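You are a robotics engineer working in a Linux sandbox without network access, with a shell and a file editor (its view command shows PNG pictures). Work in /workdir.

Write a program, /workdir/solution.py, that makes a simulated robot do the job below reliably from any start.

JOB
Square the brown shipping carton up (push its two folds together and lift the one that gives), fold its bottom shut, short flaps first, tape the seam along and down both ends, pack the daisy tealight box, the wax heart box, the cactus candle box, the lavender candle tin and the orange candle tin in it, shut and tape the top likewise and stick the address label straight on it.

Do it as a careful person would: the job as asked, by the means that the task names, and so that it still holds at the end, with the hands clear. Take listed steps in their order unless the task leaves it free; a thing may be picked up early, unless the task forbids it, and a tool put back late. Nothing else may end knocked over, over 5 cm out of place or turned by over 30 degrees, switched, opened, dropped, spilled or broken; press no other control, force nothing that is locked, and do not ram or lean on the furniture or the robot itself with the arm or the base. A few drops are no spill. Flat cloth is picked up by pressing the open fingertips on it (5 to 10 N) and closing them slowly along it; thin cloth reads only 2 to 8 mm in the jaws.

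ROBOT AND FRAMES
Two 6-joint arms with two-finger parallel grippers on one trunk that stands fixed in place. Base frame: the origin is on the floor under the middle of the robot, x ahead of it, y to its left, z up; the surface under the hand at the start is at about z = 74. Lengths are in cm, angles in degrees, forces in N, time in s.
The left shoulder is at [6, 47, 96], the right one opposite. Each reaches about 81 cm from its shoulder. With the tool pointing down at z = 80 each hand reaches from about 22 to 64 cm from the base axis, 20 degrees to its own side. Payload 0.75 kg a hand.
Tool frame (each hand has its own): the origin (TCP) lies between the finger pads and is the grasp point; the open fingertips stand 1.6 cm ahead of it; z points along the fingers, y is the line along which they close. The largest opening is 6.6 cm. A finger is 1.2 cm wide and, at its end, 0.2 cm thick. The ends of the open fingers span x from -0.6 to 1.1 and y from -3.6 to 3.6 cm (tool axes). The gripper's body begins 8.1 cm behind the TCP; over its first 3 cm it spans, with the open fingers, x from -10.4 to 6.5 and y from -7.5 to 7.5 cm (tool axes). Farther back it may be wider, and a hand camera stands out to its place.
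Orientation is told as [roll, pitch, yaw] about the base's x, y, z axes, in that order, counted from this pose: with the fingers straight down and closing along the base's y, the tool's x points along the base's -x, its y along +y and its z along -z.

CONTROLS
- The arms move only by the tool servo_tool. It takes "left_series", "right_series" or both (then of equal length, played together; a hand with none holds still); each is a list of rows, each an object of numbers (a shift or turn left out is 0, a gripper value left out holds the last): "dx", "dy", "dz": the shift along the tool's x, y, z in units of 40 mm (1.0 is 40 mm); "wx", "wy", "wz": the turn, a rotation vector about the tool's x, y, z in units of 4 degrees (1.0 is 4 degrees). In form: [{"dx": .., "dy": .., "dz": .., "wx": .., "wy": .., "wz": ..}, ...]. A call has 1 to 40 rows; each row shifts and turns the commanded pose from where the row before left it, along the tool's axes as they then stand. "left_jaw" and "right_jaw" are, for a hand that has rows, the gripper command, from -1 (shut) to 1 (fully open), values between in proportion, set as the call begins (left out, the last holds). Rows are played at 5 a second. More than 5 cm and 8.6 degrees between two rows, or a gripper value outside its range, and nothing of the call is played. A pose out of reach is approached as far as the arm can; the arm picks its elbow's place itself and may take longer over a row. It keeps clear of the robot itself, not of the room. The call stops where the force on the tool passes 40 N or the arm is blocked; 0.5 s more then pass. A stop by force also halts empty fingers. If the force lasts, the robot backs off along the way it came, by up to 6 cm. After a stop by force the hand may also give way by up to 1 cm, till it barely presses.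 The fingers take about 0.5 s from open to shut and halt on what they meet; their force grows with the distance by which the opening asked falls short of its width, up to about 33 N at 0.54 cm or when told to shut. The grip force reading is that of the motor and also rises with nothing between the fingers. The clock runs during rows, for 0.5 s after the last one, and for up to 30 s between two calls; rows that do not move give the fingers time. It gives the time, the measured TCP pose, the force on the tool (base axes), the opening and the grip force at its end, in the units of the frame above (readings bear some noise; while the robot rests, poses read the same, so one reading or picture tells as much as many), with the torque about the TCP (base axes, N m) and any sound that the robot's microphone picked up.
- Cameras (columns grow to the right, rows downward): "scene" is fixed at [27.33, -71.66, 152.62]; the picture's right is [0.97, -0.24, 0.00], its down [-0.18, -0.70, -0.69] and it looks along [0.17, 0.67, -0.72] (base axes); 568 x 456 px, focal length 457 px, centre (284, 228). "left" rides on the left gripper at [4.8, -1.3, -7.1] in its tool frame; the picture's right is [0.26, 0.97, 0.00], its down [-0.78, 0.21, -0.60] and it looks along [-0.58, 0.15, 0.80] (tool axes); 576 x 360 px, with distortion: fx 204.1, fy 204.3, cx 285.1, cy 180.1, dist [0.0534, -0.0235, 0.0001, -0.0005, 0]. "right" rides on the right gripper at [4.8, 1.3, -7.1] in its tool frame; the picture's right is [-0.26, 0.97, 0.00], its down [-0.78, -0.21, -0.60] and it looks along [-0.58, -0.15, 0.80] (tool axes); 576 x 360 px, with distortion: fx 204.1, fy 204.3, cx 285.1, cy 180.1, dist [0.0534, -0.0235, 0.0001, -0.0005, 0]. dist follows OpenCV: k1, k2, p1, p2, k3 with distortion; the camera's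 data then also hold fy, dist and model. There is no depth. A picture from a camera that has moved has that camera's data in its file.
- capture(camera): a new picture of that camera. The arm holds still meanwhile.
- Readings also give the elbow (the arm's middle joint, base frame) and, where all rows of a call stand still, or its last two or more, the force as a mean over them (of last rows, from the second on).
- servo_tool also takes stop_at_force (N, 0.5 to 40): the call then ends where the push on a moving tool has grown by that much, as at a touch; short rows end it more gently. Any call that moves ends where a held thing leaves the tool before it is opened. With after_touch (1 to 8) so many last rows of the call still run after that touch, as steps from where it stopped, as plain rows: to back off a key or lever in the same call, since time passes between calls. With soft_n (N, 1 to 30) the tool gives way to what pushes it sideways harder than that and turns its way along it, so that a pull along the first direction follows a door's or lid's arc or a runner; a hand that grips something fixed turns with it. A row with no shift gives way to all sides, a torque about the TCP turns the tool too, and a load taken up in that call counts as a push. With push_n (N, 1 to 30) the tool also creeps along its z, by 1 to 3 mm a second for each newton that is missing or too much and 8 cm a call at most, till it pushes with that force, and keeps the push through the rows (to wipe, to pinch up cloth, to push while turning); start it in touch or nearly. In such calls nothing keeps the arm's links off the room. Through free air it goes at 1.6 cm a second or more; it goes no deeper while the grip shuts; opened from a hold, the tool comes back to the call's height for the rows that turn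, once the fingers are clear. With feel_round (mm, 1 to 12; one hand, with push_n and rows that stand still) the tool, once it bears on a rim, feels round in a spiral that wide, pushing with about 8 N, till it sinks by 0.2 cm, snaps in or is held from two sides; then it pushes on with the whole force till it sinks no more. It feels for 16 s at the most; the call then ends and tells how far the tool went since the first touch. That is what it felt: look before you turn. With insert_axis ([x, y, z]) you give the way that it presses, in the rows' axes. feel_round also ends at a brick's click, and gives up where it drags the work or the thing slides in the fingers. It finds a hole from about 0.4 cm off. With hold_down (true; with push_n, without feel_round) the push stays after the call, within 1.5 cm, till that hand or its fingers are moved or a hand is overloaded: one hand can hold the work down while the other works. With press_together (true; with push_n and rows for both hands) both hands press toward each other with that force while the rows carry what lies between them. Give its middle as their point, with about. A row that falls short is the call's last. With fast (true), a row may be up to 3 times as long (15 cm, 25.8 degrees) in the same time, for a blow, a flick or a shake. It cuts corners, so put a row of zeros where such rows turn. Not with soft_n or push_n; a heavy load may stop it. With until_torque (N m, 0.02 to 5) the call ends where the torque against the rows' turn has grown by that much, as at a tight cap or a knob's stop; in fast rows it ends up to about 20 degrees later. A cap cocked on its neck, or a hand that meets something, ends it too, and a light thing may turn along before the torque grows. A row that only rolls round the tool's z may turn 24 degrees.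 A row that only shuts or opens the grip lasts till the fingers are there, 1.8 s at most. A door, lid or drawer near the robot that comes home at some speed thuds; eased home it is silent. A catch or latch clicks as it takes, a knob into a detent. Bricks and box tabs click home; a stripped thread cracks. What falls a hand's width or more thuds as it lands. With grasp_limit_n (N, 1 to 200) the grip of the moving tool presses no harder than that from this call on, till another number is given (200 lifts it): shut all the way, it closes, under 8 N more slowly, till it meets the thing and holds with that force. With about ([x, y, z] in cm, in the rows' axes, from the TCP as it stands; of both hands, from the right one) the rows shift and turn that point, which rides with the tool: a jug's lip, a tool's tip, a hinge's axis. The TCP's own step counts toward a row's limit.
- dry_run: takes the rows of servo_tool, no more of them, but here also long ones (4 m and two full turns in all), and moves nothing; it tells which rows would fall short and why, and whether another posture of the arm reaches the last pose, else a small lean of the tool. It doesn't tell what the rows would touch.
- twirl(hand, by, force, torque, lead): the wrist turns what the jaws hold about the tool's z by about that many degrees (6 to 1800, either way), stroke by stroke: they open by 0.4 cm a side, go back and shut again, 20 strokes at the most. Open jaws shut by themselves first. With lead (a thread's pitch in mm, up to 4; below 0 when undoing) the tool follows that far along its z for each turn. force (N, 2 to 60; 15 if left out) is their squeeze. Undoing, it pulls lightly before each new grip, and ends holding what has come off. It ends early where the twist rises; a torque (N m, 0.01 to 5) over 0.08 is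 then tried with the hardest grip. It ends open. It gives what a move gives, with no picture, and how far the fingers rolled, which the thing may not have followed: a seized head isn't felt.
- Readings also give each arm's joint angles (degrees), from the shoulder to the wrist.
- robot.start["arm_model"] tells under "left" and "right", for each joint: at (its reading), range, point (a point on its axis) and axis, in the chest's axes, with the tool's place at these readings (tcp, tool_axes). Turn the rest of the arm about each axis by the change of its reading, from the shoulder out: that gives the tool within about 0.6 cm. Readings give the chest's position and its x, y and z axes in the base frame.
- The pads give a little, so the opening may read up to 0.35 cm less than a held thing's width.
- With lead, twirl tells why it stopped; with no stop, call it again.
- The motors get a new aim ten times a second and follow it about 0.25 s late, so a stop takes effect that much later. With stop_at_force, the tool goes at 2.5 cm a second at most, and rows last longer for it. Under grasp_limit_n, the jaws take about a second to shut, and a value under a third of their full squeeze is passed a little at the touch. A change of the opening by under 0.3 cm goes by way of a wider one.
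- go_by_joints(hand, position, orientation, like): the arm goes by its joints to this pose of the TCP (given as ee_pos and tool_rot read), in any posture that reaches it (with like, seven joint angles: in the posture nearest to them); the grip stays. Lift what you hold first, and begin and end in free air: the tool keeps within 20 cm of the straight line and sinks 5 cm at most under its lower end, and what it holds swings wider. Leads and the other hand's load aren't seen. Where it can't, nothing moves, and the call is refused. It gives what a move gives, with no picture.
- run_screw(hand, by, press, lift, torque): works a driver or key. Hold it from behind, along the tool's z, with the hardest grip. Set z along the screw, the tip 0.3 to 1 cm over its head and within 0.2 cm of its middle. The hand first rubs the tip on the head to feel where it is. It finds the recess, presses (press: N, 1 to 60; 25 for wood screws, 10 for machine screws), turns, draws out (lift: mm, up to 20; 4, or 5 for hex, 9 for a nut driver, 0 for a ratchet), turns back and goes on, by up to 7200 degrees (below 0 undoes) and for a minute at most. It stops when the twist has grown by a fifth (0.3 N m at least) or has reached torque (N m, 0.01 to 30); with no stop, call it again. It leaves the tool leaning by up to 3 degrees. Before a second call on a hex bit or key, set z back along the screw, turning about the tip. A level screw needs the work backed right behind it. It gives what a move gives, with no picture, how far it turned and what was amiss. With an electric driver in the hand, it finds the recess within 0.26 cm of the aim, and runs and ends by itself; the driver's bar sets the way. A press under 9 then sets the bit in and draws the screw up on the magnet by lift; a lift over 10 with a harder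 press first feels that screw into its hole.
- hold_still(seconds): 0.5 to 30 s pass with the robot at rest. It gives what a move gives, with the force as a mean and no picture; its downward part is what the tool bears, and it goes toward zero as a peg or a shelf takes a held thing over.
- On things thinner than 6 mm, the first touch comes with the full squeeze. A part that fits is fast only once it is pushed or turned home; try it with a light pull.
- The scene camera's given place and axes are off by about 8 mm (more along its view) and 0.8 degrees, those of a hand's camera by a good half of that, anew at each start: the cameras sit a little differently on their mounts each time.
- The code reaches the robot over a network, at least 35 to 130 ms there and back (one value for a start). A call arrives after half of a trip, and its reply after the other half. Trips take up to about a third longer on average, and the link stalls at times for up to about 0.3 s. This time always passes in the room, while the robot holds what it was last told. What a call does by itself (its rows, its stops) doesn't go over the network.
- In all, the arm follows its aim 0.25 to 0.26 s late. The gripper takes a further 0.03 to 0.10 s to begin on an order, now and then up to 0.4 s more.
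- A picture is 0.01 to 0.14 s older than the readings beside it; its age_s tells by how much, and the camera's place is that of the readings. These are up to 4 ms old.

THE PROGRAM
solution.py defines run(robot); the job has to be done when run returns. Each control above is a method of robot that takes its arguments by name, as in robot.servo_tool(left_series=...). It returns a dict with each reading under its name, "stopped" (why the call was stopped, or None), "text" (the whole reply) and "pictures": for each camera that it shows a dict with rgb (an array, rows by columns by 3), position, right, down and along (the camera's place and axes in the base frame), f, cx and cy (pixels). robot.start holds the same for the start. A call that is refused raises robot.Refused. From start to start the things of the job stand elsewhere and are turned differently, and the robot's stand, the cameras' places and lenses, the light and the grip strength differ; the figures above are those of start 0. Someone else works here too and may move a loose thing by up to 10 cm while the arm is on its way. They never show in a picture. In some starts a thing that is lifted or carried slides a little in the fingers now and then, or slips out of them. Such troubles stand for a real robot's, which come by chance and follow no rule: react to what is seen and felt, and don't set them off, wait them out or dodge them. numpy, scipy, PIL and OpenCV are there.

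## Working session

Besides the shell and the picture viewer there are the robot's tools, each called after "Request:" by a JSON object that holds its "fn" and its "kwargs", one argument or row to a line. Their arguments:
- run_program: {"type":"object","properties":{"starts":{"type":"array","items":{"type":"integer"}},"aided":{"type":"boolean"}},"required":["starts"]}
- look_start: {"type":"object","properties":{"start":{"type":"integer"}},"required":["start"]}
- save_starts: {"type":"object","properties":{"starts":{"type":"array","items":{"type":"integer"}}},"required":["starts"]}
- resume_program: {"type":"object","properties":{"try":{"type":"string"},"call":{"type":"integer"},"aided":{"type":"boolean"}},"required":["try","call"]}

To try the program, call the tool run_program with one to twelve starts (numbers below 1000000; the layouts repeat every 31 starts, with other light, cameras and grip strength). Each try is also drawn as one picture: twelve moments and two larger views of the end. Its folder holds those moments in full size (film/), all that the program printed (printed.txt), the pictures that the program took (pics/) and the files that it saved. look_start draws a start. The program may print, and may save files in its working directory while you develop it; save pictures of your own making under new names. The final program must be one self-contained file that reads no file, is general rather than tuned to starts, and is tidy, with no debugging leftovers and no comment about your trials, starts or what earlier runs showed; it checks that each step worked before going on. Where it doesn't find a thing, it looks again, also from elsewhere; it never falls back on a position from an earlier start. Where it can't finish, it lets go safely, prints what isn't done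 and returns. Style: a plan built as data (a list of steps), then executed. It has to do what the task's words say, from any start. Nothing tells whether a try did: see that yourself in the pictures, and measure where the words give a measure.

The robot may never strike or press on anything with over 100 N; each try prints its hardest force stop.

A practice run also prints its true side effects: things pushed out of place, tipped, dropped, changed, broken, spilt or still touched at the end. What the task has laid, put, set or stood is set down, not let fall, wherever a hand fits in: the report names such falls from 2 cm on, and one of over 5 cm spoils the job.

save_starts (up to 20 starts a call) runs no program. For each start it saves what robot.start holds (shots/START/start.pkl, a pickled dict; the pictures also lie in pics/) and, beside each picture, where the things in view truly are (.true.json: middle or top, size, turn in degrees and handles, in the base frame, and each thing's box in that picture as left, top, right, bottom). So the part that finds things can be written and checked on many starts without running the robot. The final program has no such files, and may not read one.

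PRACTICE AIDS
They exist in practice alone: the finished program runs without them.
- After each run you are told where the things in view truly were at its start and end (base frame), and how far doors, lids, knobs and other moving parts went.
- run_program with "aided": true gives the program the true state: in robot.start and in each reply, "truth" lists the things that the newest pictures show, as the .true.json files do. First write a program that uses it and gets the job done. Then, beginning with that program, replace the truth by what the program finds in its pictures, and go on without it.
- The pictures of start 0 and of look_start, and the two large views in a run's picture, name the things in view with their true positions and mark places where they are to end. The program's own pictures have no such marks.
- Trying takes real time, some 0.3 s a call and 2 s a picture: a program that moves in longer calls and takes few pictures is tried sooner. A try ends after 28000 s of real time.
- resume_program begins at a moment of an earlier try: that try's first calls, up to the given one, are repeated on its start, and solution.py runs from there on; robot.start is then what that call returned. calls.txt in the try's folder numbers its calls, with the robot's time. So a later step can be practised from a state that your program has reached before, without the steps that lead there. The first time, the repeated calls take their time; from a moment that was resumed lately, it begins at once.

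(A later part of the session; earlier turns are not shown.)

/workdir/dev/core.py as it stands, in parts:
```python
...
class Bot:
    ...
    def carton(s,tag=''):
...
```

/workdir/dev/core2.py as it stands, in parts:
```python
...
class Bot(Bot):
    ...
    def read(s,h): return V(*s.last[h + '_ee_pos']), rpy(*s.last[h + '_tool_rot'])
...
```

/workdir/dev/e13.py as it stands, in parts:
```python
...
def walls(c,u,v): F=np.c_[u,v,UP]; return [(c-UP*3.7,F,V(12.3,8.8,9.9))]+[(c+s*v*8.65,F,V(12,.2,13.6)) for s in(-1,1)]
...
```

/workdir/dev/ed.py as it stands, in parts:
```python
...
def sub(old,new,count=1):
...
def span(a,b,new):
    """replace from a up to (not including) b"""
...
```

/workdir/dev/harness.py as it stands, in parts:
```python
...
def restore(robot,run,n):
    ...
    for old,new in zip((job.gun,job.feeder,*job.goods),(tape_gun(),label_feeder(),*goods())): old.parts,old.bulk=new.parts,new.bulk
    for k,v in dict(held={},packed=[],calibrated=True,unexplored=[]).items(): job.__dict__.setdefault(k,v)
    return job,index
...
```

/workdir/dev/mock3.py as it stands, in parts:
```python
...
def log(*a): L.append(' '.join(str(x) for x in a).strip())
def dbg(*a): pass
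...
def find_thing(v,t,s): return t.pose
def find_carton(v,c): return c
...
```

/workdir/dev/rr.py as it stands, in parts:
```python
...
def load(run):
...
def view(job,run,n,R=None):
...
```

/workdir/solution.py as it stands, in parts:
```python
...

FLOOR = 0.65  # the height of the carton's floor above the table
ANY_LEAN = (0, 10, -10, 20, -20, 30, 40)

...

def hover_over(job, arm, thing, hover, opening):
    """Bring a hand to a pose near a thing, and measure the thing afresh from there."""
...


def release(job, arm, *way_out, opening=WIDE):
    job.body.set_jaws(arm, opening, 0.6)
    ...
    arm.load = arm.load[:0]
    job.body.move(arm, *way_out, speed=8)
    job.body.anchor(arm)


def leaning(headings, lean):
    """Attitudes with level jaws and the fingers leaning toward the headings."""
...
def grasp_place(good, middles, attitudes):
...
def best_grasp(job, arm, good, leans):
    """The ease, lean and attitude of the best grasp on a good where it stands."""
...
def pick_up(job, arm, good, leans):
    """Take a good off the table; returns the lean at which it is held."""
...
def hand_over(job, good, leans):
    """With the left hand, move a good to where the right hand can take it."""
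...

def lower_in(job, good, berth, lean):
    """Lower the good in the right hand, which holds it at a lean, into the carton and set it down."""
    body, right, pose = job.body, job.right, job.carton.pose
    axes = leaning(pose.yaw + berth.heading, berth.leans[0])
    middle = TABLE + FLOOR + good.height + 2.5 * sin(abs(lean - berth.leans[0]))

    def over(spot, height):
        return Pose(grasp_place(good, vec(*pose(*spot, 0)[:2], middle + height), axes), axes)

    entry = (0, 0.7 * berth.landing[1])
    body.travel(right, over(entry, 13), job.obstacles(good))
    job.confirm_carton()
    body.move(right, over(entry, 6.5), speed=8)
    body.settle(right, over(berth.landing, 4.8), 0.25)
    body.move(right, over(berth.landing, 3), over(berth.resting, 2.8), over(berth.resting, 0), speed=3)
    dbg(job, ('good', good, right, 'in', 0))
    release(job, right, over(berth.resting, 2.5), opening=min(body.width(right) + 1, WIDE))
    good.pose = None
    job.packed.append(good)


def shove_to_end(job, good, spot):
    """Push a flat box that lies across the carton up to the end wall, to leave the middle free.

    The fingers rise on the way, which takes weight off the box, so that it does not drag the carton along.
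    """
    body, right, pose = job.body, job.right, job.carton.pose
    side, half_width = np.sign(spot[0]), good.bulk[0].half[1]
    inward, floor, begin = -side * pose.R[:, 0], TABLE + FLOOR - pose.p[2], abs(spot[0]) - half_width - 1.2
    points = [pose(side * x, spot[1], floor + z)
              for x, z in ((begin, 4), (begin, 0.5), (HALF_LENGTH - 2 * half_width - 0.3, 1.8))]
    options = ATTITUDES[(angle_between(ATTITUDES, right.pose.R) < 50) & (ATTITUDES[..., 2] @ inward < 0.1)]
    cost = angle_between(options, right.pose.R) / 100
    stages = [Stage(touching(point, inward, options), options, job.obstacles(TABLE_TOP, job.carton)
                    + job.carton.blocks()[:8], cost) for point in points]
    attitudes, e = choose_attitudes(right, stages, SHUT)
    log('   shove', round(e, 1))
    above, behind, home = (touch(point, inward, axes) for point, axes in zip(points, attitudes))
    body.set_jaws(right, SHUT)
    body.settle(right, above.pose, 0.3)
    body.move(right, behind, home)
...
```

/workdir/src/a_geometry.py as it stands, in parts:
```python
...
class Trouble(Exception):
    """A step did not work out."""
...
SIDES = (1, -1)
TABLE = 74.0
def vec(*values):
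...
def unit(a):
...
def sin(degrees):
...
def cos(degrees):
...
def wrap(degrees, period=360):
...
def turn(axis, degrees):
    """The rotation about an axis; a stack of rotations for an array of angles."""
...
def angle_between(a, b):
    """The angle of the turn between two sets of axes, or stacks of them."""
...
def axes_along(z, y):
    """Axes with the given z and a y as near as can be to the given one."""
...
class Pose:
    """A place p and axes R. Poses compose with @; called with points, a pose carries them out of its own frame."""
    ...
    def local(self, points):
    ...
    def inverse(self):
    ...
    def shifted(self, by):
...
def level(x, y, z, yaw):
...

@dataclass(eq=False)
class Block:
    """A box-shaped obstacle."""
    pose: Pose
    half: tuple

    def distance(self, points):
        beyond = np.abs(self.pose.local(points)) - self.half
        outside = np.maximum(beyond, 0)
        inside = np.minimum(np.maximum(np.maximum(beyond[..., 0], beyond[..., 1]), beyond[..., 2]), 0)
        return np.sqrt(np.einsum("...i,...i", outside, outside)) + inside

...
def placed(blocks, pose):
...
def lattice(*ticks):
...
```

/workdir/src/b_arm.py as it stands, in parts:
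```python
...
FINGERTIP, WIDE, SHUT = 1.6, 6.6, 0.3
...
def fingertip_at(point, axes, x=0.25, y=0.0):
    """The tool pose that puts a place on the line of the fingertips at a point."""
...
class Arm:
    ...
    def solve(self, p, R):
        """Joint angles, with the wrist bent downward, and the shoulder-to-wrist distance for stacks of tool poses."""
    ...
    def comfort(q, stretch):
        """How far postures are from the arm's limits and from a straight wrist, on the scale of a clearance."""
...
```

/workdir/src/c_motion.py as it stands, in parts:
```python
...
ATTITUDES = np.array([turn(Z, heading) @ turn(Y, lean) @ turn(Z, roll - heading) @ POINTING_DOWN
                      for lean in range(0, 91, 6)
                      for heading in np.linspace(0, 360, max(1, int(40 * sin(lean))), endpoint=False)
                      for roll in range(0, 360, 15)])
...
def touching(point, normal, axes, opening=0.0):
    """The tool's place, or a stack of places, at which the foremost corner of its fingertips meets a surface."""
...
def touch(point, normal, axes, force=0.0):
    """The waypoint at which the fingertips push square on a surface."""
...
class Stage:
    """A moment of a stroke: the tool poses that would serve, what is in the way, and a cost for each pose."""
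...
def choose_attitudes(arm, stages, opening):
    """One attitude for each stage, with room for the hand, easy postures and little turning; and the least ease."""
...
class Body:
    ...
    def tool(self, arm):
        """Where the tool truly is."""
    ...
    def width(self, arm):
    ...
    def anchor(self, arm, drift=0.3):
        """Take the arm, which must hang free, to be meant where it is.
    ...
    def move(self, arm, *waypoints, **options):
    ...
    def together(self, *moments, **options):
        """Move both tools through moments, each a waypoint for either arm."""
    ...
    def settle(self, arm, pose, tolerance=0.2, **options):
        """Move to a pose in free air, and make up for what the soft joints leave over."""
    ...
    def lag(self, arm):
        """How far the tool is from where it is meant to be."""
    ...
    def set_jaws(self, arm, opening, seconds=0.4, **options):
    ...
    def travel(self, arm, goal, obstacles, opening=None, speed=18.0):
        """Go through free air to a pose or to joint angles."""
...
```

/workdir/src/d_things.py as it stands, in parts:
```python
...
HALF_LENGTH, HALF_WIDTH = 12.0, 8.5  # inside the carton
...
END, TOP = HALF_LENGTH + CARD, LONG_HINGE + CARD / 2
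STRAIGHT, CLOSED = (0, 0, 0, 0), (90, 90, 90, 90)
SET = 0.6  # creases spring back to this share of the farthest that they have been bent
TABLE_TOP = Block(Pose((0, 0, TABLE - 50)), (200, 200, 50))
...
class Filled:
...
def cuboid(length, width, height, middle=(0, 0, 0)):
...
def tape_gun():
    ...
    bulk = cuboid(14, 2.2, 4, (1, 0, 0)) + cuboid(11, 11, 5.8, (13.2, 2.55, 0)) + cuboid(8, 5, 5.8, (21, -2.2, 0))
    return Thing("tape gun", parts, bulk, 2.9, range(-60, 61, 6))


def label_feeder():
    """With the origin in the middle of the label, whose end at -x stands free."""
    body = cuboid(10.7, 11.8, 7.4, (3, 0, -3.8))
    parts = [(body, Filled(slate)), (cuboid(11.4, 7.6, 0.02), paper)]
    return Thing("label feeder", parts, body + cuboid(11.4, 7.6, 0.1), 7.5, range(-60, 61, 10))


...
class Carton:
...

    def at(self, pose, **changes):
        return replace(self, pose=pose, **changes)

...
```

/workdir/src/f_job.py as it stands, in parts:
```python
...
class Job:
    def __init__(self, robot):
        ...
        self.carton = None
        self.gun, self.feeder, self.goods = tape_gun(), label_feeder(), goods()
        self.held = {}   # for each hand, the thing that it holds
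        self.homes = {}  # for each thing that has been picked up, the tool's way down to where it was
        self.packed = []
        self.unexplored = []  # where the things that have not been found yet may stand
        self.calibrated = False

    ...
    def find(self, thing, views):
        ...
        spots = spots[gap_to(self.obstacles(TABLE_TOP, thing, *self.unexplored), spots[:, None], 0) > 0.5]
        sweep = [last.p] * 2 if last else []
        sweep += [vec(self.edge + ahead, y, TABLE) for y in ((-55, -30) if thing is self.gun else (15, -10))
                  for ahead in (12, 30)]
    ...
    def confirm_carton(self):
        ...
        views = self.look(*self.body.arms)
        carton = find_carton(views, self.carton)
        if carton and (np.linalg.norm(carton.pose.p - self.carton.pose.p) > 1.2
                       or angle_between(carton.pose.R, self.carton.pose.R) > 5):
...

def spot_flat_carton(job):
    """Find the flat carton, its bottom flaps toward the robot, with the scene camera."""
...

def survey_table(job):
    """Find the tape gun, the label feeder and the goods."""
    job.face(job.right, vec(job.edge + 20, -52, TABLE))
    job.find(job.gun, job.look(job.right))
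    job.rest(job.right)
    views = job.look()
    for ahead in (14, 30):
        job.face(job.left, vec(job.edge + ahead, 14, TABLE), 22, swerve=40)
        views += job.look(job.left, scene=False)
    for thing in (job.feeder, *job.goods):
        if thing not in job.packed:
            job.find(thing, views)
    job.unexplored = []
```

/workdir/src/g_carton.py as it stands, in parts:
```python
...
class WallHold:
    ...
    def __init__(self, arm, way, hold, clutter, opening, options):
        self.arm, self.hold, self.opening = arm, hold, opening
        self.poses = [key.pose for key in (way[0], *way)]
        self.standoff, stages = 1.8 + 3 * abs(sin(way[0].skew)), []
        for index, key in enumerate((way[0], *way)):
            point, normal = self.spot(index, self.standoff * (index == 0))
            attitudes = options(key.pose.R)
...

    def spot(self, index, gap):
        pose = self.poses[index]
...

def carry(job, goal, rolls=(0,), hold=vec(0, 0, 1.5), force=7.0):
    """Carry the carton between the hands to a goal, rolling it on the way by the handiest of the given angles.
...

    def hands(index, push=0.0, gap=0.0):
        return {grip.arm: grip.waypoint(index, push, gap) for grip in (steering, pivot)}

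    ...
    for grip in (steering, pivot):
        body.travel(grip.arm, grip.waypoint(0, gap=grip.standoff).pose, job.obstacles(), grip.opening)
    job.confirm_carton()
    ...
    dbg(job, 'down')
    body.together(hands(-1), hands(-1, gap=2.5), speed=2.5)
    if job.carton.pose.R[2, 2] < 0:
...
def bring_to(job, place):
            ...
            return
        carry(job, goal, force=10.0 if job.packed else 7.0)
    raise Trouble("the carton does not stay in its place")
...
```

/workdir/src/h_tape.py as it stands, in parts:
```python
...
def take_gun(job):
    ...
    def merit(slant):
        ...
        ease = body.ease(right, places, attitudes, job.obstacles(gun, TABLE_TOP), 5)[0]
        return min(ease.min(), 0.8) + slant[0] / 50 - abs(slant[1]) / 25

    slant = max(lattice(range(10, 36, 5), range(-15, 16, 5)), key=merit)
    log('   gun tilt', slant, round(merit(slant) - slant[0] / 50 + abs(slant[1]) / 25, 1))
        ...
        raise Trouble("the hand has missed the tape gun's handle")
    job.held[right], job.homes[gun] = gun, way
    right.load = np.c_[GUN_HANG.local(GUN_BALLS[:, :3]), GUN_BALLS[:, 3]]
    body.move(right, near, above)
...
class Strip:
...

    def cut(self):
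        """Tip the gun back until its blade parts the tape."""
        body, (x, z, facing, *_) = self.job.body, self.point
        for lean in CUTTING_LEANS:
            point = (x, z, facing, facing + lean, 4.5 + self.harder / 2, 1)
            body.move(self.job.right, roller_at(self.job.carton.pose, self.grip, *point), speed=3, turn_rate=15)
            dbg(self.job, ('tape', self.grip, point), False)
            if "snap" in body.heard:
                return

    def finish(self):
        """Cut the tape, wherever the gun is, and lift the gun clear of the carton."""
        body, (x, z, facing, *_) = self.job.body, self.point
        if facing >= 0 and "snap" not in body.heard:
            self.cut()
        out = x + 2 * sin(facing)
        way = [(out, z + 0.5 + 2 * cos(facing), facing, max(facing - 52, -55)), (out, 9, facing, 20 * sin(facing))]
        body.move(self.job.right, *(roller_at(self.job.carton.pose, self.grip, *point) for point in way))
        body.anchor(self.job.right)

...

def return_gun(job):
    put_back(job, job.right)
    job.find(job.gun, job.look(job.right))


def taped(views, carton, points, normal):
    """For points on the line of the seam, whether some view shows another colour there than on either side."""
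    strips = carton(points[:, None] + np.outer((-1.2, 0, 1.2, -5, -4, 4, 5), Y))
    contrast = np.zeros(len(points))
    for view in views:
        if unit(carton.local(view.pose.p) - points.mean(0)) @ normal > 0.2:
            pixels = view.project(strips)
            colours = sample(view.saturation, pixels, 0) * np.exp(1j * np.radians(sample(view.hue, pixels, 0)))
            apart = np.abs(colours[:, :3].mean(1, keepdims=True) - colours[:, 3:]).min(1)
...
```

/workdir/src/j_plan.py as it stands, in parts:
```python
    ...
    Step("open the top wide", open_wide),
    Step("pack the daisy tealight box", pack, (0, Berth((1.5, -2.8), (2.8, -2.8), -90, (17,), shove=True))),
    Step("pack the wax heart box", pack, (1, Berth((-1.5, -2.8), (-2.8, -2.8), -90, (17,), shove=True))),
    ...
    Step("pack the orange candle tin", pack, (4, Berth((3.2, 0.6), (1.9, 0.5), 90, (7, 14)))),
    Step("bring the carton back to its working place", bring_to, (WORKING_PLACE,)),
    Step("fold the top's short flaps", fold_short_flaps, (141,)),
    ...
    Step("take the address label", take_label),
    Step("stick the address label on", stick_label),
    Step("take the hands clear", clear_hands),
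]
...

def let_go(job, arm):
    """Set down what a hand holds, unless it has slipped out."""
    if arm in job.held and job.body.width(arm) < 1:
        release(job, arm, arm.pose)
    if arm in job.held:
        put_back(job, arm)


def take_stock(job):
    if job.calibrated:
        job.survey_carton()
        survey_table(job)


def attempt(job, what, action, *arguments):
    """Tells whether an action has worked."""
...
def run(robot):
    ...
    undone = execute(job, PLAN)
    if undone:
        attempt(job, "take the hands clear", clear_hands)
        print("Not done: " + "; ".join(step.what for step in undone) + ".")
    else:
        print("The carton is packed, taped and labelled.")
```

View /workdir/tmp/a.png

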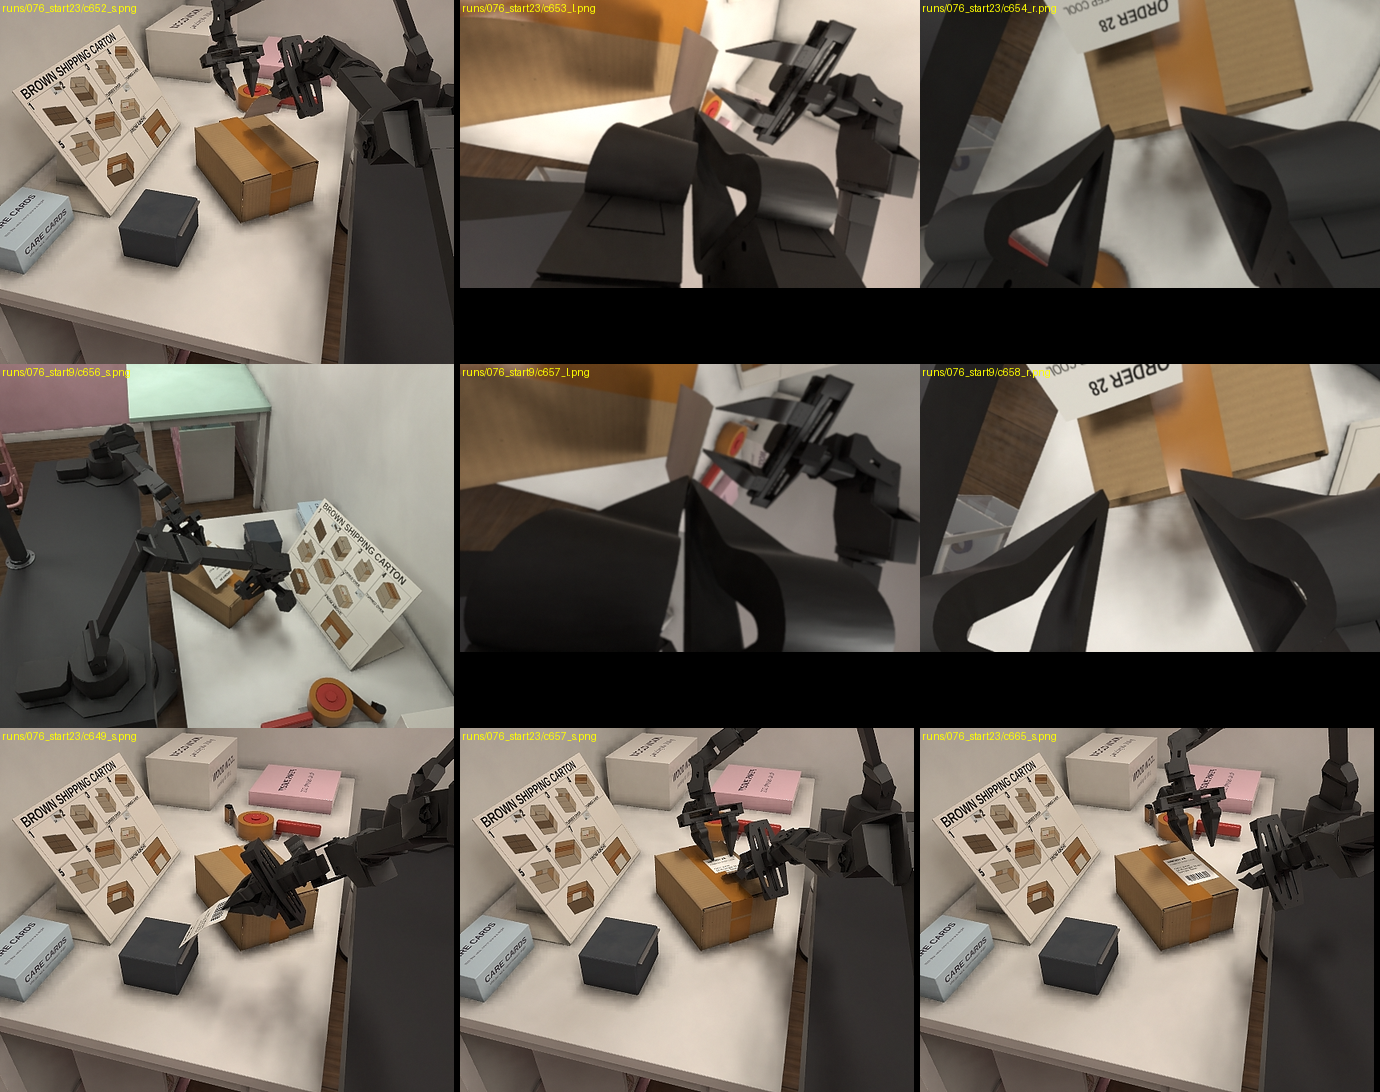

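```bash
cd /workdir; python3 - <<'E'
exec(open('/workdir/dev/ed.py').read())
# ---- things
sub('''    return Thing("tape gun", parts, bulk, 2.9, range(-60, 61, 6))
''','''    return Thing("tape gun", parts, bulk, 2.9, range(0, 360, 6))


def address_label():
    return Thing("address label", [(cuboid(11.4, 7.6, 0.02), paper)], cuboid(11.4, 7.6, 0.1), 0, range(0, 180, 6))
''')
sub('''    body = cuboid(10.7, 11.8, 7.4, (3, 0, -3.8))
    parts = [(body, Filled(slate)), (cuboid(11.4, 7.6, 0.02), paper)]
    return Thing("label feeder", parts, body + cuboid(11.4, 7.6, 0.1), 7.5, range(-60, 61, 10))''','''    body, label = cuboid(10.7, 11.8, 7.4, (3, 0, -3.8)), address_label()
    return Thing("label feeder", [(body, Filled(slate)), *label.parts], body + label.bulk, 7.5, range(-60, 61, 10))''')
sub('''    def at(self, pose, **changes):''','''    def surrounds(self, points):
        return self.standing & (np.abs(self.pose.local(points))[..., :2] < (HALF_LENGTH, HALF_WIDTH)).all(-1)

    def at(self, pose, **changes):''')
# ---- job
sub('''        self.gun, self.feeder, self.goods = tape_gun(), label_feeder(), goods()
''','''        self.gun, self.feeder, self.label, self.goods = tape_gun(), label_feeder(), address_label(), goods()
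        self.wanted = [self.feeder, *self.goods]  # the things that are still to be fetched
''')
sub('''        self.packed = []
''','')
sub('''        sweep = [last.p] * 2 if last else []
''','''        spots[self.carton.surrounds(spots)] += FLOOR * Z
        sweep = [last.p] * 2 if last else []
''')
sub('''FLOOR = 0.65  # the height of the carton's floor above the table
''','')
sub('''STRAIGHT, CLOSED =''','''FLOOR = 0.65  # the height of the carton's floor above the table
STRAIGHT, CLOSED =''')
span('def survey_table(job):','    job.unexplored = []\n','''def survey_table(job):
    """Find the tape gun, the label feeder and the goods."""
    job.face(job.right, vec(job.edge + 20, -52, TABLE))
    job.find(job.gun, job.look(job.right))
    job.rest(job.right)
    views = job.look()
    for ahead in (14, 30) if job.wanted else ():
        job.face(job.left, vec(job.edge + ahead, 14, TABLE), 22, swerve=40)
        views += job.look(job.left, scene=False)
    for thing in job.wanted:
        job.find(thing, views)
''')
sub('force=10.0 if job.packed else 7.0','force=7.0 if job.goods[0] in job.wanted else 10.0')
# ---- carry release
sub('''        self.poses = [key.pose for key in (way[0], *way)]
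        self.standoff, stages = 1.8 + 3 * abs(sin(way[0].skew)), []
        for index, key in enumerate((way[0], *way)):
            point, normal = self.spot(index, self.standoff * (index == 0))''','''        keys = (way[0], *way, way[-1])
        self.poses = [key.pose for key in keys]
        self.standoff, stages = 1.8 + 3 * abs(sin(way[0].skew)), []
        for index, key in enumerate(keys):
            point, normal = self.spot(index)''')
span('    def spot(self, index, gap):','def carry(','''    def spot(self, index):
        """Where the fingertips are at a moment of the way, and the wall's normal. They begin and end clear of it."""
        pose, gap = self.poses[index], self.standoff * (index in (0, len(self.poses) - 1))
        return pose(self.hold - self.arm.sign * (END + gap) * X), -self.arm.sign * pose.R[:, 0]

    def waypoint(self, index, force=0.0):
        return touch(*self.spot(index), self.attitudes[index], force)


''')
sub('''    def hands(index, push=0.0, gap=0.0):
        return {grip.arm: grip.waypoint(index, push, gap) for grip in (steering, pivot)}''','''    def hands(index, push=0.0):
        return {grip.arm: grip.waypoint(index, push) for grip in (steering, pivot)}''')
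sub('grip.waypoint(0, gap=grip.standoff).pose','grip.waypoint(0).pose')
sub('body.together(hands(-1), hands(-1, gap=2.5), speed=2.5)','body.together(hands(len(way)), hands(len(way) + 1), speed=2.5)')
# ---- gun
sub('''    job.held[right], job.homes[gun] = gun, way
''','''    job.held[right] = gun
    job.homes.setdefault(gun, way)
''')
span('    def cut(self):','        out = x + 2','''    def cut(self):
        """Tip the gun back until its blade parts the tape."""
        body, (x, z, facing, *_) = self.job.body, self.point
        for push, lean in itertools.product((4.5, 7), CUTTING_LEANS):
            if "snap" in body.heard:
                return
            point = (x, z, facing, facing + lean, push + self.harder / 2, 1)
            body.move(self.job.right, roller_at(self.job.carton.pose, self.grip, *point), speed=3, turn_rate=15)
            dbg(self.job, ('tape', self.grip, point), False)
        raise Trouble("the blade does not cut the tape")

    def finish(self):
        """Cut the tape, wherever the gun is, and lift the gun clear of the carton."""
        body, (x, z, facing, *_) = self.job.body, self.point
        if body.width(self.job.right) < 1:
            return
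        if facing >= 0:
            self.cut()
''')
# ---- packing
span('@dataclass\nclass Berth:','def hover_over','''@dataclass
class Berth:
    """A good's place in the carton, and how the hand gets there between the walls."""
    landing: tuple  # x and y at which it comes down past the goods that are in already
    resting: tuple  # x and y at which it is set down
    home: tuple     # x and y to which it is then pushed
    heading: float  # toward which the fingers lean, from the carton's x
    leans: tuple    # of the fingers: the first for setting it down, any of them for picking it up


''')
span('def lower_in(job, good, berth, lean):',None,'''def lower_in(job, good, berth, lean):
    """Lower the good in the right hand, which holds it at a lean, into the carton until it bears on something."""
    body, right, pose = job.body, job.right, job.carton.pose
    axes = leaning(pose.yaw + berth.heading, berth.leans[0])
    middle = TABLE + FLOOR + good.height

    def over(spot, height):
        height += 2.5 * sin(abs(lean - berth.leans[0]))
        return Pose(grasp_place(good, vec(*pose(*spot, 0)[:2], middle + height), axes), axes)

    entry = (0, 0.7 * berth.landing[1])
    body.travel(right, over(entry, 13), job.obstacles(good))
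    job.confirm_carton()
    body.move(right, over(entry, 6.5), speed=8)
    body.settle(right, over(berth.landing, 4.8), 0.25)
    for spot, height in ((berth.landing, 3), (berth.resting, 2.8), (berth.resting, 1.3), (berth.resting, 0)):
        body.move(right, over(spot, height), speed=3)
        if body.lag(right)[2] > 0.8:
            break
    dbg(job, ('good', good, right, f'in {height}', 0))
    good.pose = level(*pose(*spot, 0)[:2], middle, pose.yaw + berth.heading)
    release(job, right, over(spot, height + 2.5), over(entry, 6.5), over(entry, 15),
            opening=min(body.width(right) + 1, WIDE))


def push_home(job, good, berth):
    """If a good in the carton is off its place, push it there with the shut fingers; tells whether it was pushed.

    The fingers rise on the way, which takes weight off the good, so that it does not drag the carton along.
    """
    body, right, pose = job.body, job.right, job.carton.pose
    outline = marks_on(good.blocks()) - good.pose.p
    room = vec(HALF_LENGTH, HALF_WIDTH) - (outline @ pose.R).max(0)[:2] - 0.3
    way = (pose(*np.clip(berth.home, -room, room), 0) - good.pose.p) * (1, 1, 0)
    if np.linalg.norm(way) < 1.6:
        return False
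    back = -unit(way)
    rear = vec(*good.pose.p[:2], TABLE + FLOOR) + (outline @ back).max() * back
    points = [rear + 1.2 * back + height * Z for height in (17, 10, 4, 0.5)] + [rear + way + 1.8 * Z]
    options = ATTITUDES[(ATTITUDES[:, 2, 2] < -0.7) & (ATTITUDES[..., 2] @ back < 0.1)]
    cost = angle_between(options, leaning(pose.yaw + berth.heading, berth.leans[0])) / 100
    obstacles = job.obstacles(TABLE_TOP, job.carton, good) + job.carton.blocks()[:8]
    attitudes, ease = choose_attitudes(right, [Stage(touching(point, back, options), options, obstacles, cost)
                                               for point in points], SHUT)
    log('   push', good.name[:6], pose.local(good.pose.p)[:2], (way @ pose.R)[:2], round(ease, 1))
    if ease < -0.5:
        return False
    high, *descent, above, behind, home = (touch(point, back, axes).pose for point, axes in zip(points, attitudes))
    body.travel(right, high, job.obstacles(), SHUT)
    body.move(right, *descent, speed=8)
    body.settle(right, above, 0.3, speed=8)
    body.move(right, behind, home, above)
    body.move(right, *descent, high, speed=8)
    body.anchor(right)
    good.pose = good.pose.shifted(way)
    return True


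def pack(job, index, berth):
    good = job.goods[index]
    if not job.carton.surrounds(good.pose.p):
        job.rest(job.left)
        if best_grasp(job, job.right, good, berth.leans)[0] < 0.5:
            hand_over(job, good, berth.leans)
        lower_in(job, good, berth, pick_up(job, job.right, good, berth.leans))
    for attempt in range(3):
        if not push_home(job, good, berth) and attempt:
            break
        job.find(good, job.survey_carton())
        log('   packed at', job.carton.pose.local(good.pose.p))
        dbg(job, ('good', good, job.right, 'truly', 0), False)
        if not job.carton.surrounds(good.pose.p):
            raise Trouble(f"the {good.name} is not in the carton")
    good.pose = None
    job.wanted.remove(good)


PINCH = Pose((0.25, 0, FINGERTIP), np.c_[Z, X, Y])  # the label's axes at the fingertips, in the tool frame
PINCH_TO_MIDDLE, LABEL_DROOP = 3.9, 12


def take_label(job):
    """Pinch the label's free end with the left hand and draw it off the feeder."""
    body, left, feeder, label = job.body, job.left, job.feeder, job.label
    job.rest(job.right)
    job.face(left, feeder.pose.p, 12)
    job.find(feeder, job.look(left))
    options = feeder.pose.R @ np.array([axes_along(vec(cos(pitch), 0, -sin(pitch)), Z) for pitch in (35, 27, 20)])
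    axes = options[np.minimum(left.comfort(*left.solve(feeder.pose(-5, 0, 1), options)), 1.2).argmax()]

    def pinch(x, z):
        return fingertip_at(feeder.pose(x - PINCH_TO_MIDDLE, 0, z), axes)

    body.travel(left, pinch(-3.6, 0.6), job.obstacles(), 3)
    body.settle(left, pinch(-2.8, 0.2))
    job.confirm(feeder, left)
    body.move(left, pinch(0, -0.1), speed=3)
    body.set_jaws(left, 0, 0.8)
    body.move(left, pinch(-1.1, 1), pinch(-3.1, 4), pinch(-5.1, 9), speed=3)
    body.anchor(left)
    left.load = np.array([(0, 0, 5, 4), (0, 0, 9, 4)])
    dbg(job, 'label up')
    left_behind = feeder.pose(lattice((0, 2, 4), (-3, 3), (0,)))
    if sum(view.votes(paper, left_behind).mean() for view in job.look(left)) > 0.7:
        left.load = left.load[:0]
        raise Trouble("the label has stayed on the feeder")
    job.held[left], job.homes[label] = label, [pinch(-5.1, 9), pinch(0, 0.5)]
    job.wanted.remove(feeder)


def label_in_hand(job):
    """Picture the label over the carton; returns the change of the tool's pose that makes up for how it is pinched."""
    pinch = job.body.tool(job.left) @ PINCH

    def model(x):
        pose = pinch @ nudged(Pose(), x) @ Pose(R=turn(Y, LABEL_DROOP + x[3])) @ Pose(PINCH_TO_MIDDLE * X)
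        return [(placed(blocks, pose), paint) for blocks, paint in job.label.parts]

    views = []
    for swerve in (0, 40, 40, 40):
        job.face(job.right, pinch(PINCH_TO_MIDDLE, 0, 0), 14, swerve)
        views += job.look(job.right, scene=not views)
        x, doubt, matched = refine(views, model, (0.7, 0.7, 10, 8), (3, 2, 1.2, 0.7, 0.5))
        log('   label in hand', x, doubt, round(matched, 2))
        if swerve and matched > 0.35 and doubt[2] < 1.5:
            job.carton = find_carton(views, job.carton) or job.carton
            return PINCH @ (PINCH @ nudged(Pose(), x)).inverse()
    raise Trouble("the label is not to be seen in the hand")


def stick_label(job):
    """Lay the label along the carton beside the seam, far end first, and press it on with the right hand."""
    body, left, right = job.body, job.left, job.right
    aside, far_end, free_length = 4.1, -5.0, 9.5
    laying = axes_along(-X - 0.85 * Z, Z)
    body.travel(left, job.carton.pose @ fingertip_at(vec(2, 0, TOP + 11), laying), job.obstacles())
    amends, pose = label_in_hand(job), job.carton.pose
    along = pose.R[:, 0]
    pressing = min((axes_along(0.7 * along - Z, side * pose.R[:, 1]) for side in SIDES),
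                   key=lambda axes: abs(right.solve(pose(0, aside, TOP), axes)[0][5]))

    def lay(angle, height=0.0):
        fingertips = vec(far_end, aside, TOP + height) + free_length * vec(cos(angle), 0, sin(angle))
        return pose @ fingertip_at(fingertips, laying) @ amends

    def dab(x, height=0.0, force=0.0):
        return touch(pose(x, aside, TOP + height), Z, pressing, force)

    body.settle(left, lay(55, 3.2))
    body.travel(right, dab(far_end - 7, 4).pose, job.obstacles(), 4.5)
    job.confirm_carton()
    dbg(job, 'label over', False)
    body.move(left, *map(lay, (55, 40, 25, 12, 4)), speed=3)
    body.move(right, dab(far_end + 1.7, 2), dab(far_end + 1.7), dab(far_end + 1.7, force=8))
    dbg(job, 'label laid')
    release(job, left, left.pose.shifted(4 * along + 1.5 * Z), opening=1, speed=2)
    body.move(left, left.pose.shifted(9 * along + 5 * Z))
    for last, x in itertools.pairwise(far_end + vec(1.7, 4.4, 7.1, 9.8)):
        body.move(right, dab(last, 1.5), dab(x, 1.5), dab(x), dab(x, force=8))
    body.move(right, dab(x, 6))
    body.anchor(right)
    dbg(job, 'label done')


def check_label(job):
    """See that the label lies straight and wholly on the carton's top."""
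    views, pose = job.survey_carton(), job.carton.pose
    seen = find_thing(views, job.label, around(pose(0, 0, TOP), 6))
    log('   label', seen and (pose.local(seen.p), round(wrap(seen.yaw - pose.yaw, 180), 1)))
    dbg(job, ('good', job.label, job.right, 'truly', 0), False)
    if not seen or abs(wrap(seen.yaw - pose.yaw, 180)) > 5 or not job.carton.surrounds(seen(core_of(job.label.bulk))).all():
        raise Trouble("the label does not lie straight on the top")


''')
sub('''def release(job, arm, *way_out, opening=WIDE):''','''def release(job, arm, *way_out, opening=WIDE, speed=8):''')
sub('job.body.move(arm, *way_out, speed=8)','job.body.move(arm, *way_out, speed=speed)')
span('    Step("pack the daisy','    Step("bring the carton back','''    Step("pack the daisy tealight box", pack, (0, Berth((1.5, -2.8), (2.8, -2.8), (9.5, -3), -90, (17,)))),
    Step("pack the wax heart box", pack, (1, Berth((-1.5, -2.8), (-2.8, -2.8), (-9.5, -3), -90, (17,)))),
    Step("pack the cactus candle box", pack, (2, Berth((-1.5, -4.4), (-1.5, -5), (-1.5, -5), -90, (18,)))),
    Step("pack the lavender candle tin", pack, (3, Berth((-1.6, 4.5), (-1.6, 5.1), (-1.6, 5.1), 90, (18,)))),
    Step("pack the orange candle tin", pack, (4, Berth((3.2, 0.6), (1.9, 0.5), (1.6, 0.7), 90, (7, 14)))),
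''')
sub('''    Step("take the hands clear", clear_hands),''','''    Step("check the label", check_label),
    Step("take the hands clear", clear_hands),''')
span('def let_go(job, arm):','def take_stock','''def let_go(job, arm):
    """Set down what a hand holds, unless it has slipped out. The sticky label is kept."""
    thing = job.held.get(arm, job.label)
    if thing is job.label:
        return
    try:
        if job.body.width(arm) > 1:
            put_back(job, arm)
    finally:
        if job.body.width(arm) <= 1:
            thing.pose = level(*arm.pose.p[:2], TABLE + thing.height, thing.pose.yaw)
            release(job, arm, arm.pose)


''')
sub('''    if undone:
        attempt(job, "take the hands clear", clear_hands)''','''    if undone:
        for arm in list(job.held):
            attempt(job, f"set the {job.held[arm].name} down", put_back, arm)
        attempt(job, "take the hands clear", clear_hands)''')
sub('''    for k,v in dict(held={},packed=[],calibrated=True,unexplored=[]).items(): job.__dict__.setdefault(k,v)''','''    for k,v in dict(held={},calibrated=True,unexplored=[],label=address_label(),wanted=[t for t in (job.feeder,*job.goods) if t not in getattr(job,'packed',[])]).items(): job.__dict__.setdefault(k,v)
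    job.gun.yaws=tape_gun().yaws''')
E
grep -n "packed" src/*.py dev/mock3.py; grep -h "^   carton" runs/076*/log.txt | awk '{print $2, $NF}' | sort | awk '{k=$1" "int($2*10); c[k]++} END{for(k in c) print k,c[k]}' | sort; cat dev/mock3.py
```

```text
src/i_goods.py:218:        log('   packed at', job.carton.pose.local(good.pose.p))
src/j_plan.py:140:        print("The carton is packed, taped and labelled.")
dev/mock3.py:50:            L[:]=[l for l in L if not l.startswith('packed')]
0 10 2
0 5 1
0 6 4
0 7 17
0 8 63
0 9 51
15 4 1
15 6 3
15 7 2
"""plan-only run on the true layouts: python3 dev/mock3.py first-step last-step layouts..."""
import sys,os,json,glob,pickle
exec(open('/workdir/dev/rr.py').read())
L=[]
def log(*a): L.append(' '.join(str(x) for x in a).strip())
def dbg(*a): pass
class M:
    Refused=KeyError; n=0
    def servo_tool(s,**k):
        b=s.job.body; r=dict(b.reading,text='heard: rip',stopped=None); r['clock']=round(r['clock']+k.get('seconds',0)+.7+max([len(v) for v in k.values() if isinstance(v,list)]+[0])/5,1); s.n+=1
        for a in b.arms:
            r[a.name+'_joint angles']=np.insert(a.q-a.zero_error,2,0)
            if a.name+'_jaw' in k:
                w=a.opening
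                if w==0:
                    for t in s.job.standing():
                        if t is not s.job.feeder and np.linalg.norm(t.pose.p-a.pose.p)<(6 if t is s.job.gun else 2): w=2.1 if t is s.job.gun else 2*t.bulk[0].half[1] if 'box' in t.name else 5
                r[a.name+'_grip_width']=w
        return r
    hold_still=servo_tool
def find_thing(v,t,s): return t.pose
def find_carton(v,c): return c
def gun_in_hand(j,v): return GUN_HANG
Job.look=lambda *a,**k:[]
def setup(s):
    m=M(); m.start=pickle.load(open(f'/workdir/shots/{s}/start.pkl','rb')); job=m.job=Job(m)
    D={t['name']:t for c in('scene','left','right') for t in (lambda T:T if isinstance(T,list) else T['things'])(json.load(open(f'/workdir/shots/{s}/pics/000_{c}.true.json')))}
    t=D.get('brown shipping carton'); flat=Carton(Pose(R=turn(X,-90)),88)
    if t: P=level(*t['centre'],t['yaw']+180)@Pose((-8.6,0,0))
    else: t=D['brown shipping carton back wall']; P=level(*t['centre'],wrap(atan2(t['axis'][1],t['axis'][0]),180)+90)@Pose((8.4,0,0))
    job.carton=flat.at(P@flat.pose).resting()
    x,y,w=map(float,'44,-53,6 45,-59,24 38,-57,-12 49,-56,6 41,-52,24 40,-58,2 39,-55,6 37,-53,24 38,-56,18 45,-64,6 41,-49,12 40,-58,18 40,-50,-12 44,-55,8 43,-62,18 37,-55,18 44,-55,12 32,-62,12 32,-62,-6 43,-48,0 39,-59,6 36,-63,18 41,-46,22 33.5,-54.6,-12 44,-56,0 46,-56,12 39,-53,0 35,-53,6 37,-59,6 45,-59,0 41,-56,12'.split()[s].split(',')); job.gun.pose=level(x,y,76.9,w)
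    t=D['address label']; job.feeder.pose=level(*t['centre'],t['yaw']+90)
    for g in job.goods:
        t=D.get(g.name); 
        if t: g.pose=level(*t['centre'],t['yaw'])
        else:
            S=lattice(range(40,62,2),range(20,30,2),(76,)); g.pose=level(*S[gap_to(job.obstacles(TABLE_TOP),S[:,None],0).argmax()][:2],74+g.height,0)
    job.rest(job.right,job.left)
    return job
if __name__=='__main__':
    a,b=int(sys.argv[1]),int(sys.argv[2])
    for s in map(int,sys.argv[3:]):
        job=setup(s); print(f'## {s} edge {job.edge} carton {job.carton.pose.p[:2].round()} {job.carton.pose.yaw:.0f}',flush=True)
        for i,st in enumerate(PLAN[:b+1]):
            if i<2 or st.action.__name__.startswith('check'): continue
            L.clear(); bad=None
            try: st.action(job,*st.arguments)
            except Trouble as e: bad=f'!!{e} {[f.name for f in traceback.extract_tb(e.__traceback__)[1:]]}'
            L[:]=[l for l in L if not l.startswith('packed')]
            if i>=a and L or bad: print(i,' '.join('; '.join(L).split()).replace('. ',' ').replace('.]',']'),bad or '')
            if bad: break
        else: print('done t',job.body.reading['clock'],'calls',job.body.robot.n)
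```

```bash
cd /workdir; python3 - <<'E'
exec(open('/workdir/dev/ed.py').read())
sub('''    """Pinch the label's free end with the left hand and draw it off the feeder."""''','''    """Pinch the label's free end with the left hand and draw it off the feeder, unless an earlier try has done so."""''')
sub('''    job.find(feeder, job.look(left))
''','''    views = job.look(left)
    if left in job.held and not find_thing(views, feeder, around(feeder.pose.p, 6)):
        return
    job.find(feeder, views)
    left.load = left.load[:0]
''')
span('    left_behind = feeder.pose(','def label_in_hand','''    job.held[left], job.homes[label], job.wanted = label, [pinch(-5.1, 9), pinch(0, 0.5)], []


''')
span('def stick_label(job):',None,'''def dab(job, x, height=0.0, force=0.0):
    """The waypoint at which the right hand's fingertips press on the label, some way from its far end."""
    pose = job.carton.pose
    axes = min((pose.R @ axes_along(0.7 * X - Z, side * Y) for side in SIDES),
               key=lambda option: abs(job.right.solve(pose(LABEL_END), option)[0][5]))
    return touch(pose(LABEL_END + (x, 0, height)), Z, axes, force)


def lay_label(job):
    """Lay the label along the carton beside the seam, far end first; the right hand holds it while the left lets go."""
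    body, left, right, laying = job.body, job.left, job.right, axes_along(-X - 0.85 * Z, Z)
    body.travel(left, job.carton.pose @ fingertip_at(vec(2, 0, TOP + 11), laying), job.obstacles())
    amends, pose = label_in_hand(job), job.carton.pose

    def holding(angle, height=0.0):
        return pose @ fingertip_at(LABEL_END + 9.5 * vec(cos(angle), 0, sin(angle)) + height * Z, laying) @ amends

    body.settle(left, holding(55, 3.2))
    body.travel(right, dab(job, -7, 4).pose, job.obstacles(), 4.5)
    job.confirm_carton()
    dbg(job, 'label over', False)
    body.move(left, *map(holding, (55, 40, 25, 12, 4)), speed=3)
    body.move(right, dab(job, 1.7, 2), dab(job, 1.7), dab(job, 1.7, force=8))
    dbg(job, 'label laid')
    release(job, left, *(left.pose.shifted(pose.R @ way) for way in (vec(4, 0, 1.5), vec(12, 0, 6))), opening=1, speed=2)
    body.move(right, dab(job, 1.7, 2))
    body.anchor(right)


def press_label(job):
    """Press the label on all along, and see that it lies straight and wholly on the carton's top."""
    body, right = job.body, job.right
    body.travel(right, dab(job, 4.4, 2).pose, job.obstacles(), 4.5)
    for x in (4.4, 7.1, 9.8):
        body.move(right, dab(job, x, 1.5), dab(job, x), dab(job, x, force=8))
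        body.move(right, dab(job, x, 2))
    body.anchor(right)
    views, pose = job.survey_carton(), job.carton.pose
    seen = find_thing(views, job.label, around(pose(0, 0, TOP), 6))
    log('   label', seen and (pose.local(seen.p), round(wrap(seen.yaw - pose.yaw, 180), 1)))
    dbg(job, ('good', job.label, job.right, 'truly', 0), False)
    if not (seen and abs(wrap(seen.yaw - pose.yaw, 180)) < 5 and job.carton.surrounds(seen(core_of(job.label.bulk))).all()):
        raise Trouble("the label does not lie straight on the top")


''')
sub('''PINCH_TO_MIDDLE, LABEL_DROOP = 3.9, 12
''','''PINCH_TO_MIDDLE, LABEL_DROOP = 3.9, 12
LABEL_END = vec(-5, 4.1, TOP)  # where the label's far end goes on the carton
''')
span('    Step("stick the address label on"','    Step("take the hands clear"','''    Step("lay the address label on the carton", lay_label, back=1),
    Step("press the address label on", press_label),
''')
span('        carton = find_carton(views, self.carton)\n        if carton and','def spot_flat_carton','''        expected, carton = self.carton.pose, find_carton(views, self.carton)
        if not carton:
            raise Trouble("the carton is not to be seen")
        if np.linalg.norm(carton.pose.p - expected.p) > 1.2 or angle_between(carton.pose.R, expected.R) > 5:
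            self.carton = carton
            raise Trouble("the carton has been moved")


''')
span('def return_gun(job):','def taped(','''def return_gun(job):
    """Lay the gun down where it lay at first, also if it has been lost on the way."""
    for _ in range(3):
        if job.right in job.held:
            put_back(job, job.right)
        job.find(job.gun, job.look(job.right))
        if np.linalg.norm(way_to_handle(job.gun, 0, 0)[-1].p - job.homes[job.gun][-1].p) < 3:
            return
        take_gun(job)
    raise Trouble("the tape gun does not stay in its place")


''')
sub('slant = max(lattice(range(10, 36, 5), range(-15, 16, 5)), key=merit)','slant = max(lattice(range(-10, 36, 5), range(-15, 16, 5)), key=merit)')
sub('return min(ease.min(), 0.8) + slant[0] / 50 - abs(slant[1]) / 25','return min(ease.min(), 0.8) + min(slant[0] / 50, slant[0] / 15 - 0.4) - abs(slant[1]) / 25')
E
sed -i 's/^def gun_in_hand(j,v): return GUN_HANG/def gun_in_hand(j,v): return GUN_HANG\ndef refine(v,m,s,r=0): return np.zeros(len(s)),np.zeros(len(s)),1/; s/^def find_thing(v,t,s): return t.pose/def find_thing(v,t,s): return t.pose or job.carton.pose@Pose((0,4,TOP))/' dev/mock3.py; dev/b; time python3 dev/mock3.py 5 28 0 23
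```

```text
## 0 edge 25.25 carton [ 47. -22.] 107
5 carry [ 40 -17] [(0.9, 20), (0.8, 15), (0.1, 25), (1.5, 15), (-0.2, 15)] (1.5, 15) (0.9, 37) 
7 straddle 1.0 1.5 50.0 
8 gun tilt [35 5] 0.7; beside 1.7 13.0 
11 carry [ 40 -21] [(0.5, 40), (-0.8, 35), (0.4, 30), (-0.2, 25), (-0.6, 40), (1.0, 20), (-0.7, 25), (0.4, 30), (-0.2, 30), (-0.5, 40)] (1.0, 20) (1.5, 37); carry [ 40 -17] [(0.6, 35), (-0.7, 30), (0.7, 35), (-0.8, 30), (-3.7, 40)] (0.7, 35) (0.7, 37) 
12 splay 0.1; carry [ 40 -21] [(0.6, 35), (-0.7, 30), (0.7, 35), (-0.8, 30), (-3.7, 40)] (0.7, 35) (0.7, 37) 
13 spot [40.75 4 75.2 ] 30 1.4 1.4; grasp left daisy [44 22] 1.4 0; grasp right daisy [41 4] 1.4 17; push daisy [ 2.8 -2.8] [ 6.6 -0.2] 1.3 
14 spot [40.75 2.5 75.3 ] 30 1.4 1.4; grasp left wax he [34 15] 1.4 0; grasp right wax he [41 2] 1.4 17; push wax he [-2.8 -2.8] [-6.4 -0.2] 1.5 
15 spot [39.25 4 76 ] 225 1.4 1.5; grasp left cactus [49 12] 1.3 -10; grasp right cactus [39 4] 1.5 18 
16 grasp right lavend [31 6] 1.5 18 
17 spot [30.25 8.5 75.9 ] 300 1.5 1.5; grasp left orange [59 24] 1.4 10; grasp right orange [30 8] 1.5 14 
18 carry [ 40 -17] [(0.6, 35), (-0.7, 30), (0.7, 35), (-0.8, 30), (-3.7, 40)] (0.7, 35) (1.2, 37) 
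20 straddle 0.7 1.3 50.0 
21 gun tilt [35 5] 0.7; beside 1.7 13.0 
25 label in hand [0 0 0 0] [0 0 0 0] 1; label in hand [0 0 0 0] [0 0 0 0] 1 
26 label (array([-0 , 4 , 5.22]), np.float64(0.0)) 
done t 1042.2 calls 346
## 23 edge 19.5 carton [ 36. -24.] 105
5 carry [ 40 -17] [(1.1, 25), (1.4, 30), (0.1, 25), (1.5, 30), (0.1, 15)] (1.1, 25) (1.5, 37) 
7 straddle 1.0 1.5 50.0 
8 gun tilt [10 10] 0.8; beside 1.7 13.0 
11 carry [ 40 -21] [(0.5, 40), (-1.0, 40), (0.4, 25), (-0.2, 30), (-0.5, 25), (1.3, 30), (-0.7, 30), (0.4, 25), (-0.7, 30), (-0.5, 25)] (1.3, 30) (1.5, 37); carry [ 40 -17] [(0.6, 35), (-0.7, 30), (0.7, 35), (0.1, 40), (-3.6, 25)] (0.7, 35) (1.4, 38) 
12 splay 0.1; carry [ 40 -21] [(0.6, 35), (-0.7, 30), (0.7, 35), (0.1, 40), (-3.6, 25)] (0.7, 35) (1.4, 38) 
13 spot [29 4 75.2] 270 1.4 1.4; grasp left daisy [37 14] 1.2 10; grasp right daisy [29 4] 1.4 17; push daisy [ 2.8 -2.8] [ 6.6 -0.2] 1.3 
14 spot [29 8.5 75.3] 270 1.4 1.5; grasp left wax he [29 19] 1.4 0; grasp right wax he [29 8] 1.5 17; push wax he [-2.8 -2.8] [-6.4 -0.2] 1.5 
15 spot [32 8.5 76 ] 330 1.5 1.5; grasp left cactus [44 24] 1.5 0; grasp right cactus [32 8] 1.5 18 
16 grasp right lavend [40 4] 1.5 18 
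17 spot [29 8.5 75.9] 300 1.5 1.5; grasp left orange [52 20] 1.5 0; grasp right orange [29 8] 1.5 14 
18 carry [ 40 -17] [(0.6, 35), (-0.7, 30), (0.7, 35), (0.1, 40), (-3.6, 25)] (0.7, 35) (1.5, 38) 
20 straddle 0.7 1.3 50.0 
21 gun tilt [10 10] 0.8; beside 1.7 13.0 
25 label in hand [0 0 0 0] [0 0 0 0] 1; label in hand [0 0 0 0] [0 0 0 0] 1 
26 label (array([-0 , 4 , 5.22]), np.float64(0.0)) 
done t 1020.7 calls 355
real	1m16.656s
user	1m15.296s
sys	0m1.465s
```

```bash
cd /workdir
dev/b TRIES=3
```

```text
(no output)
```

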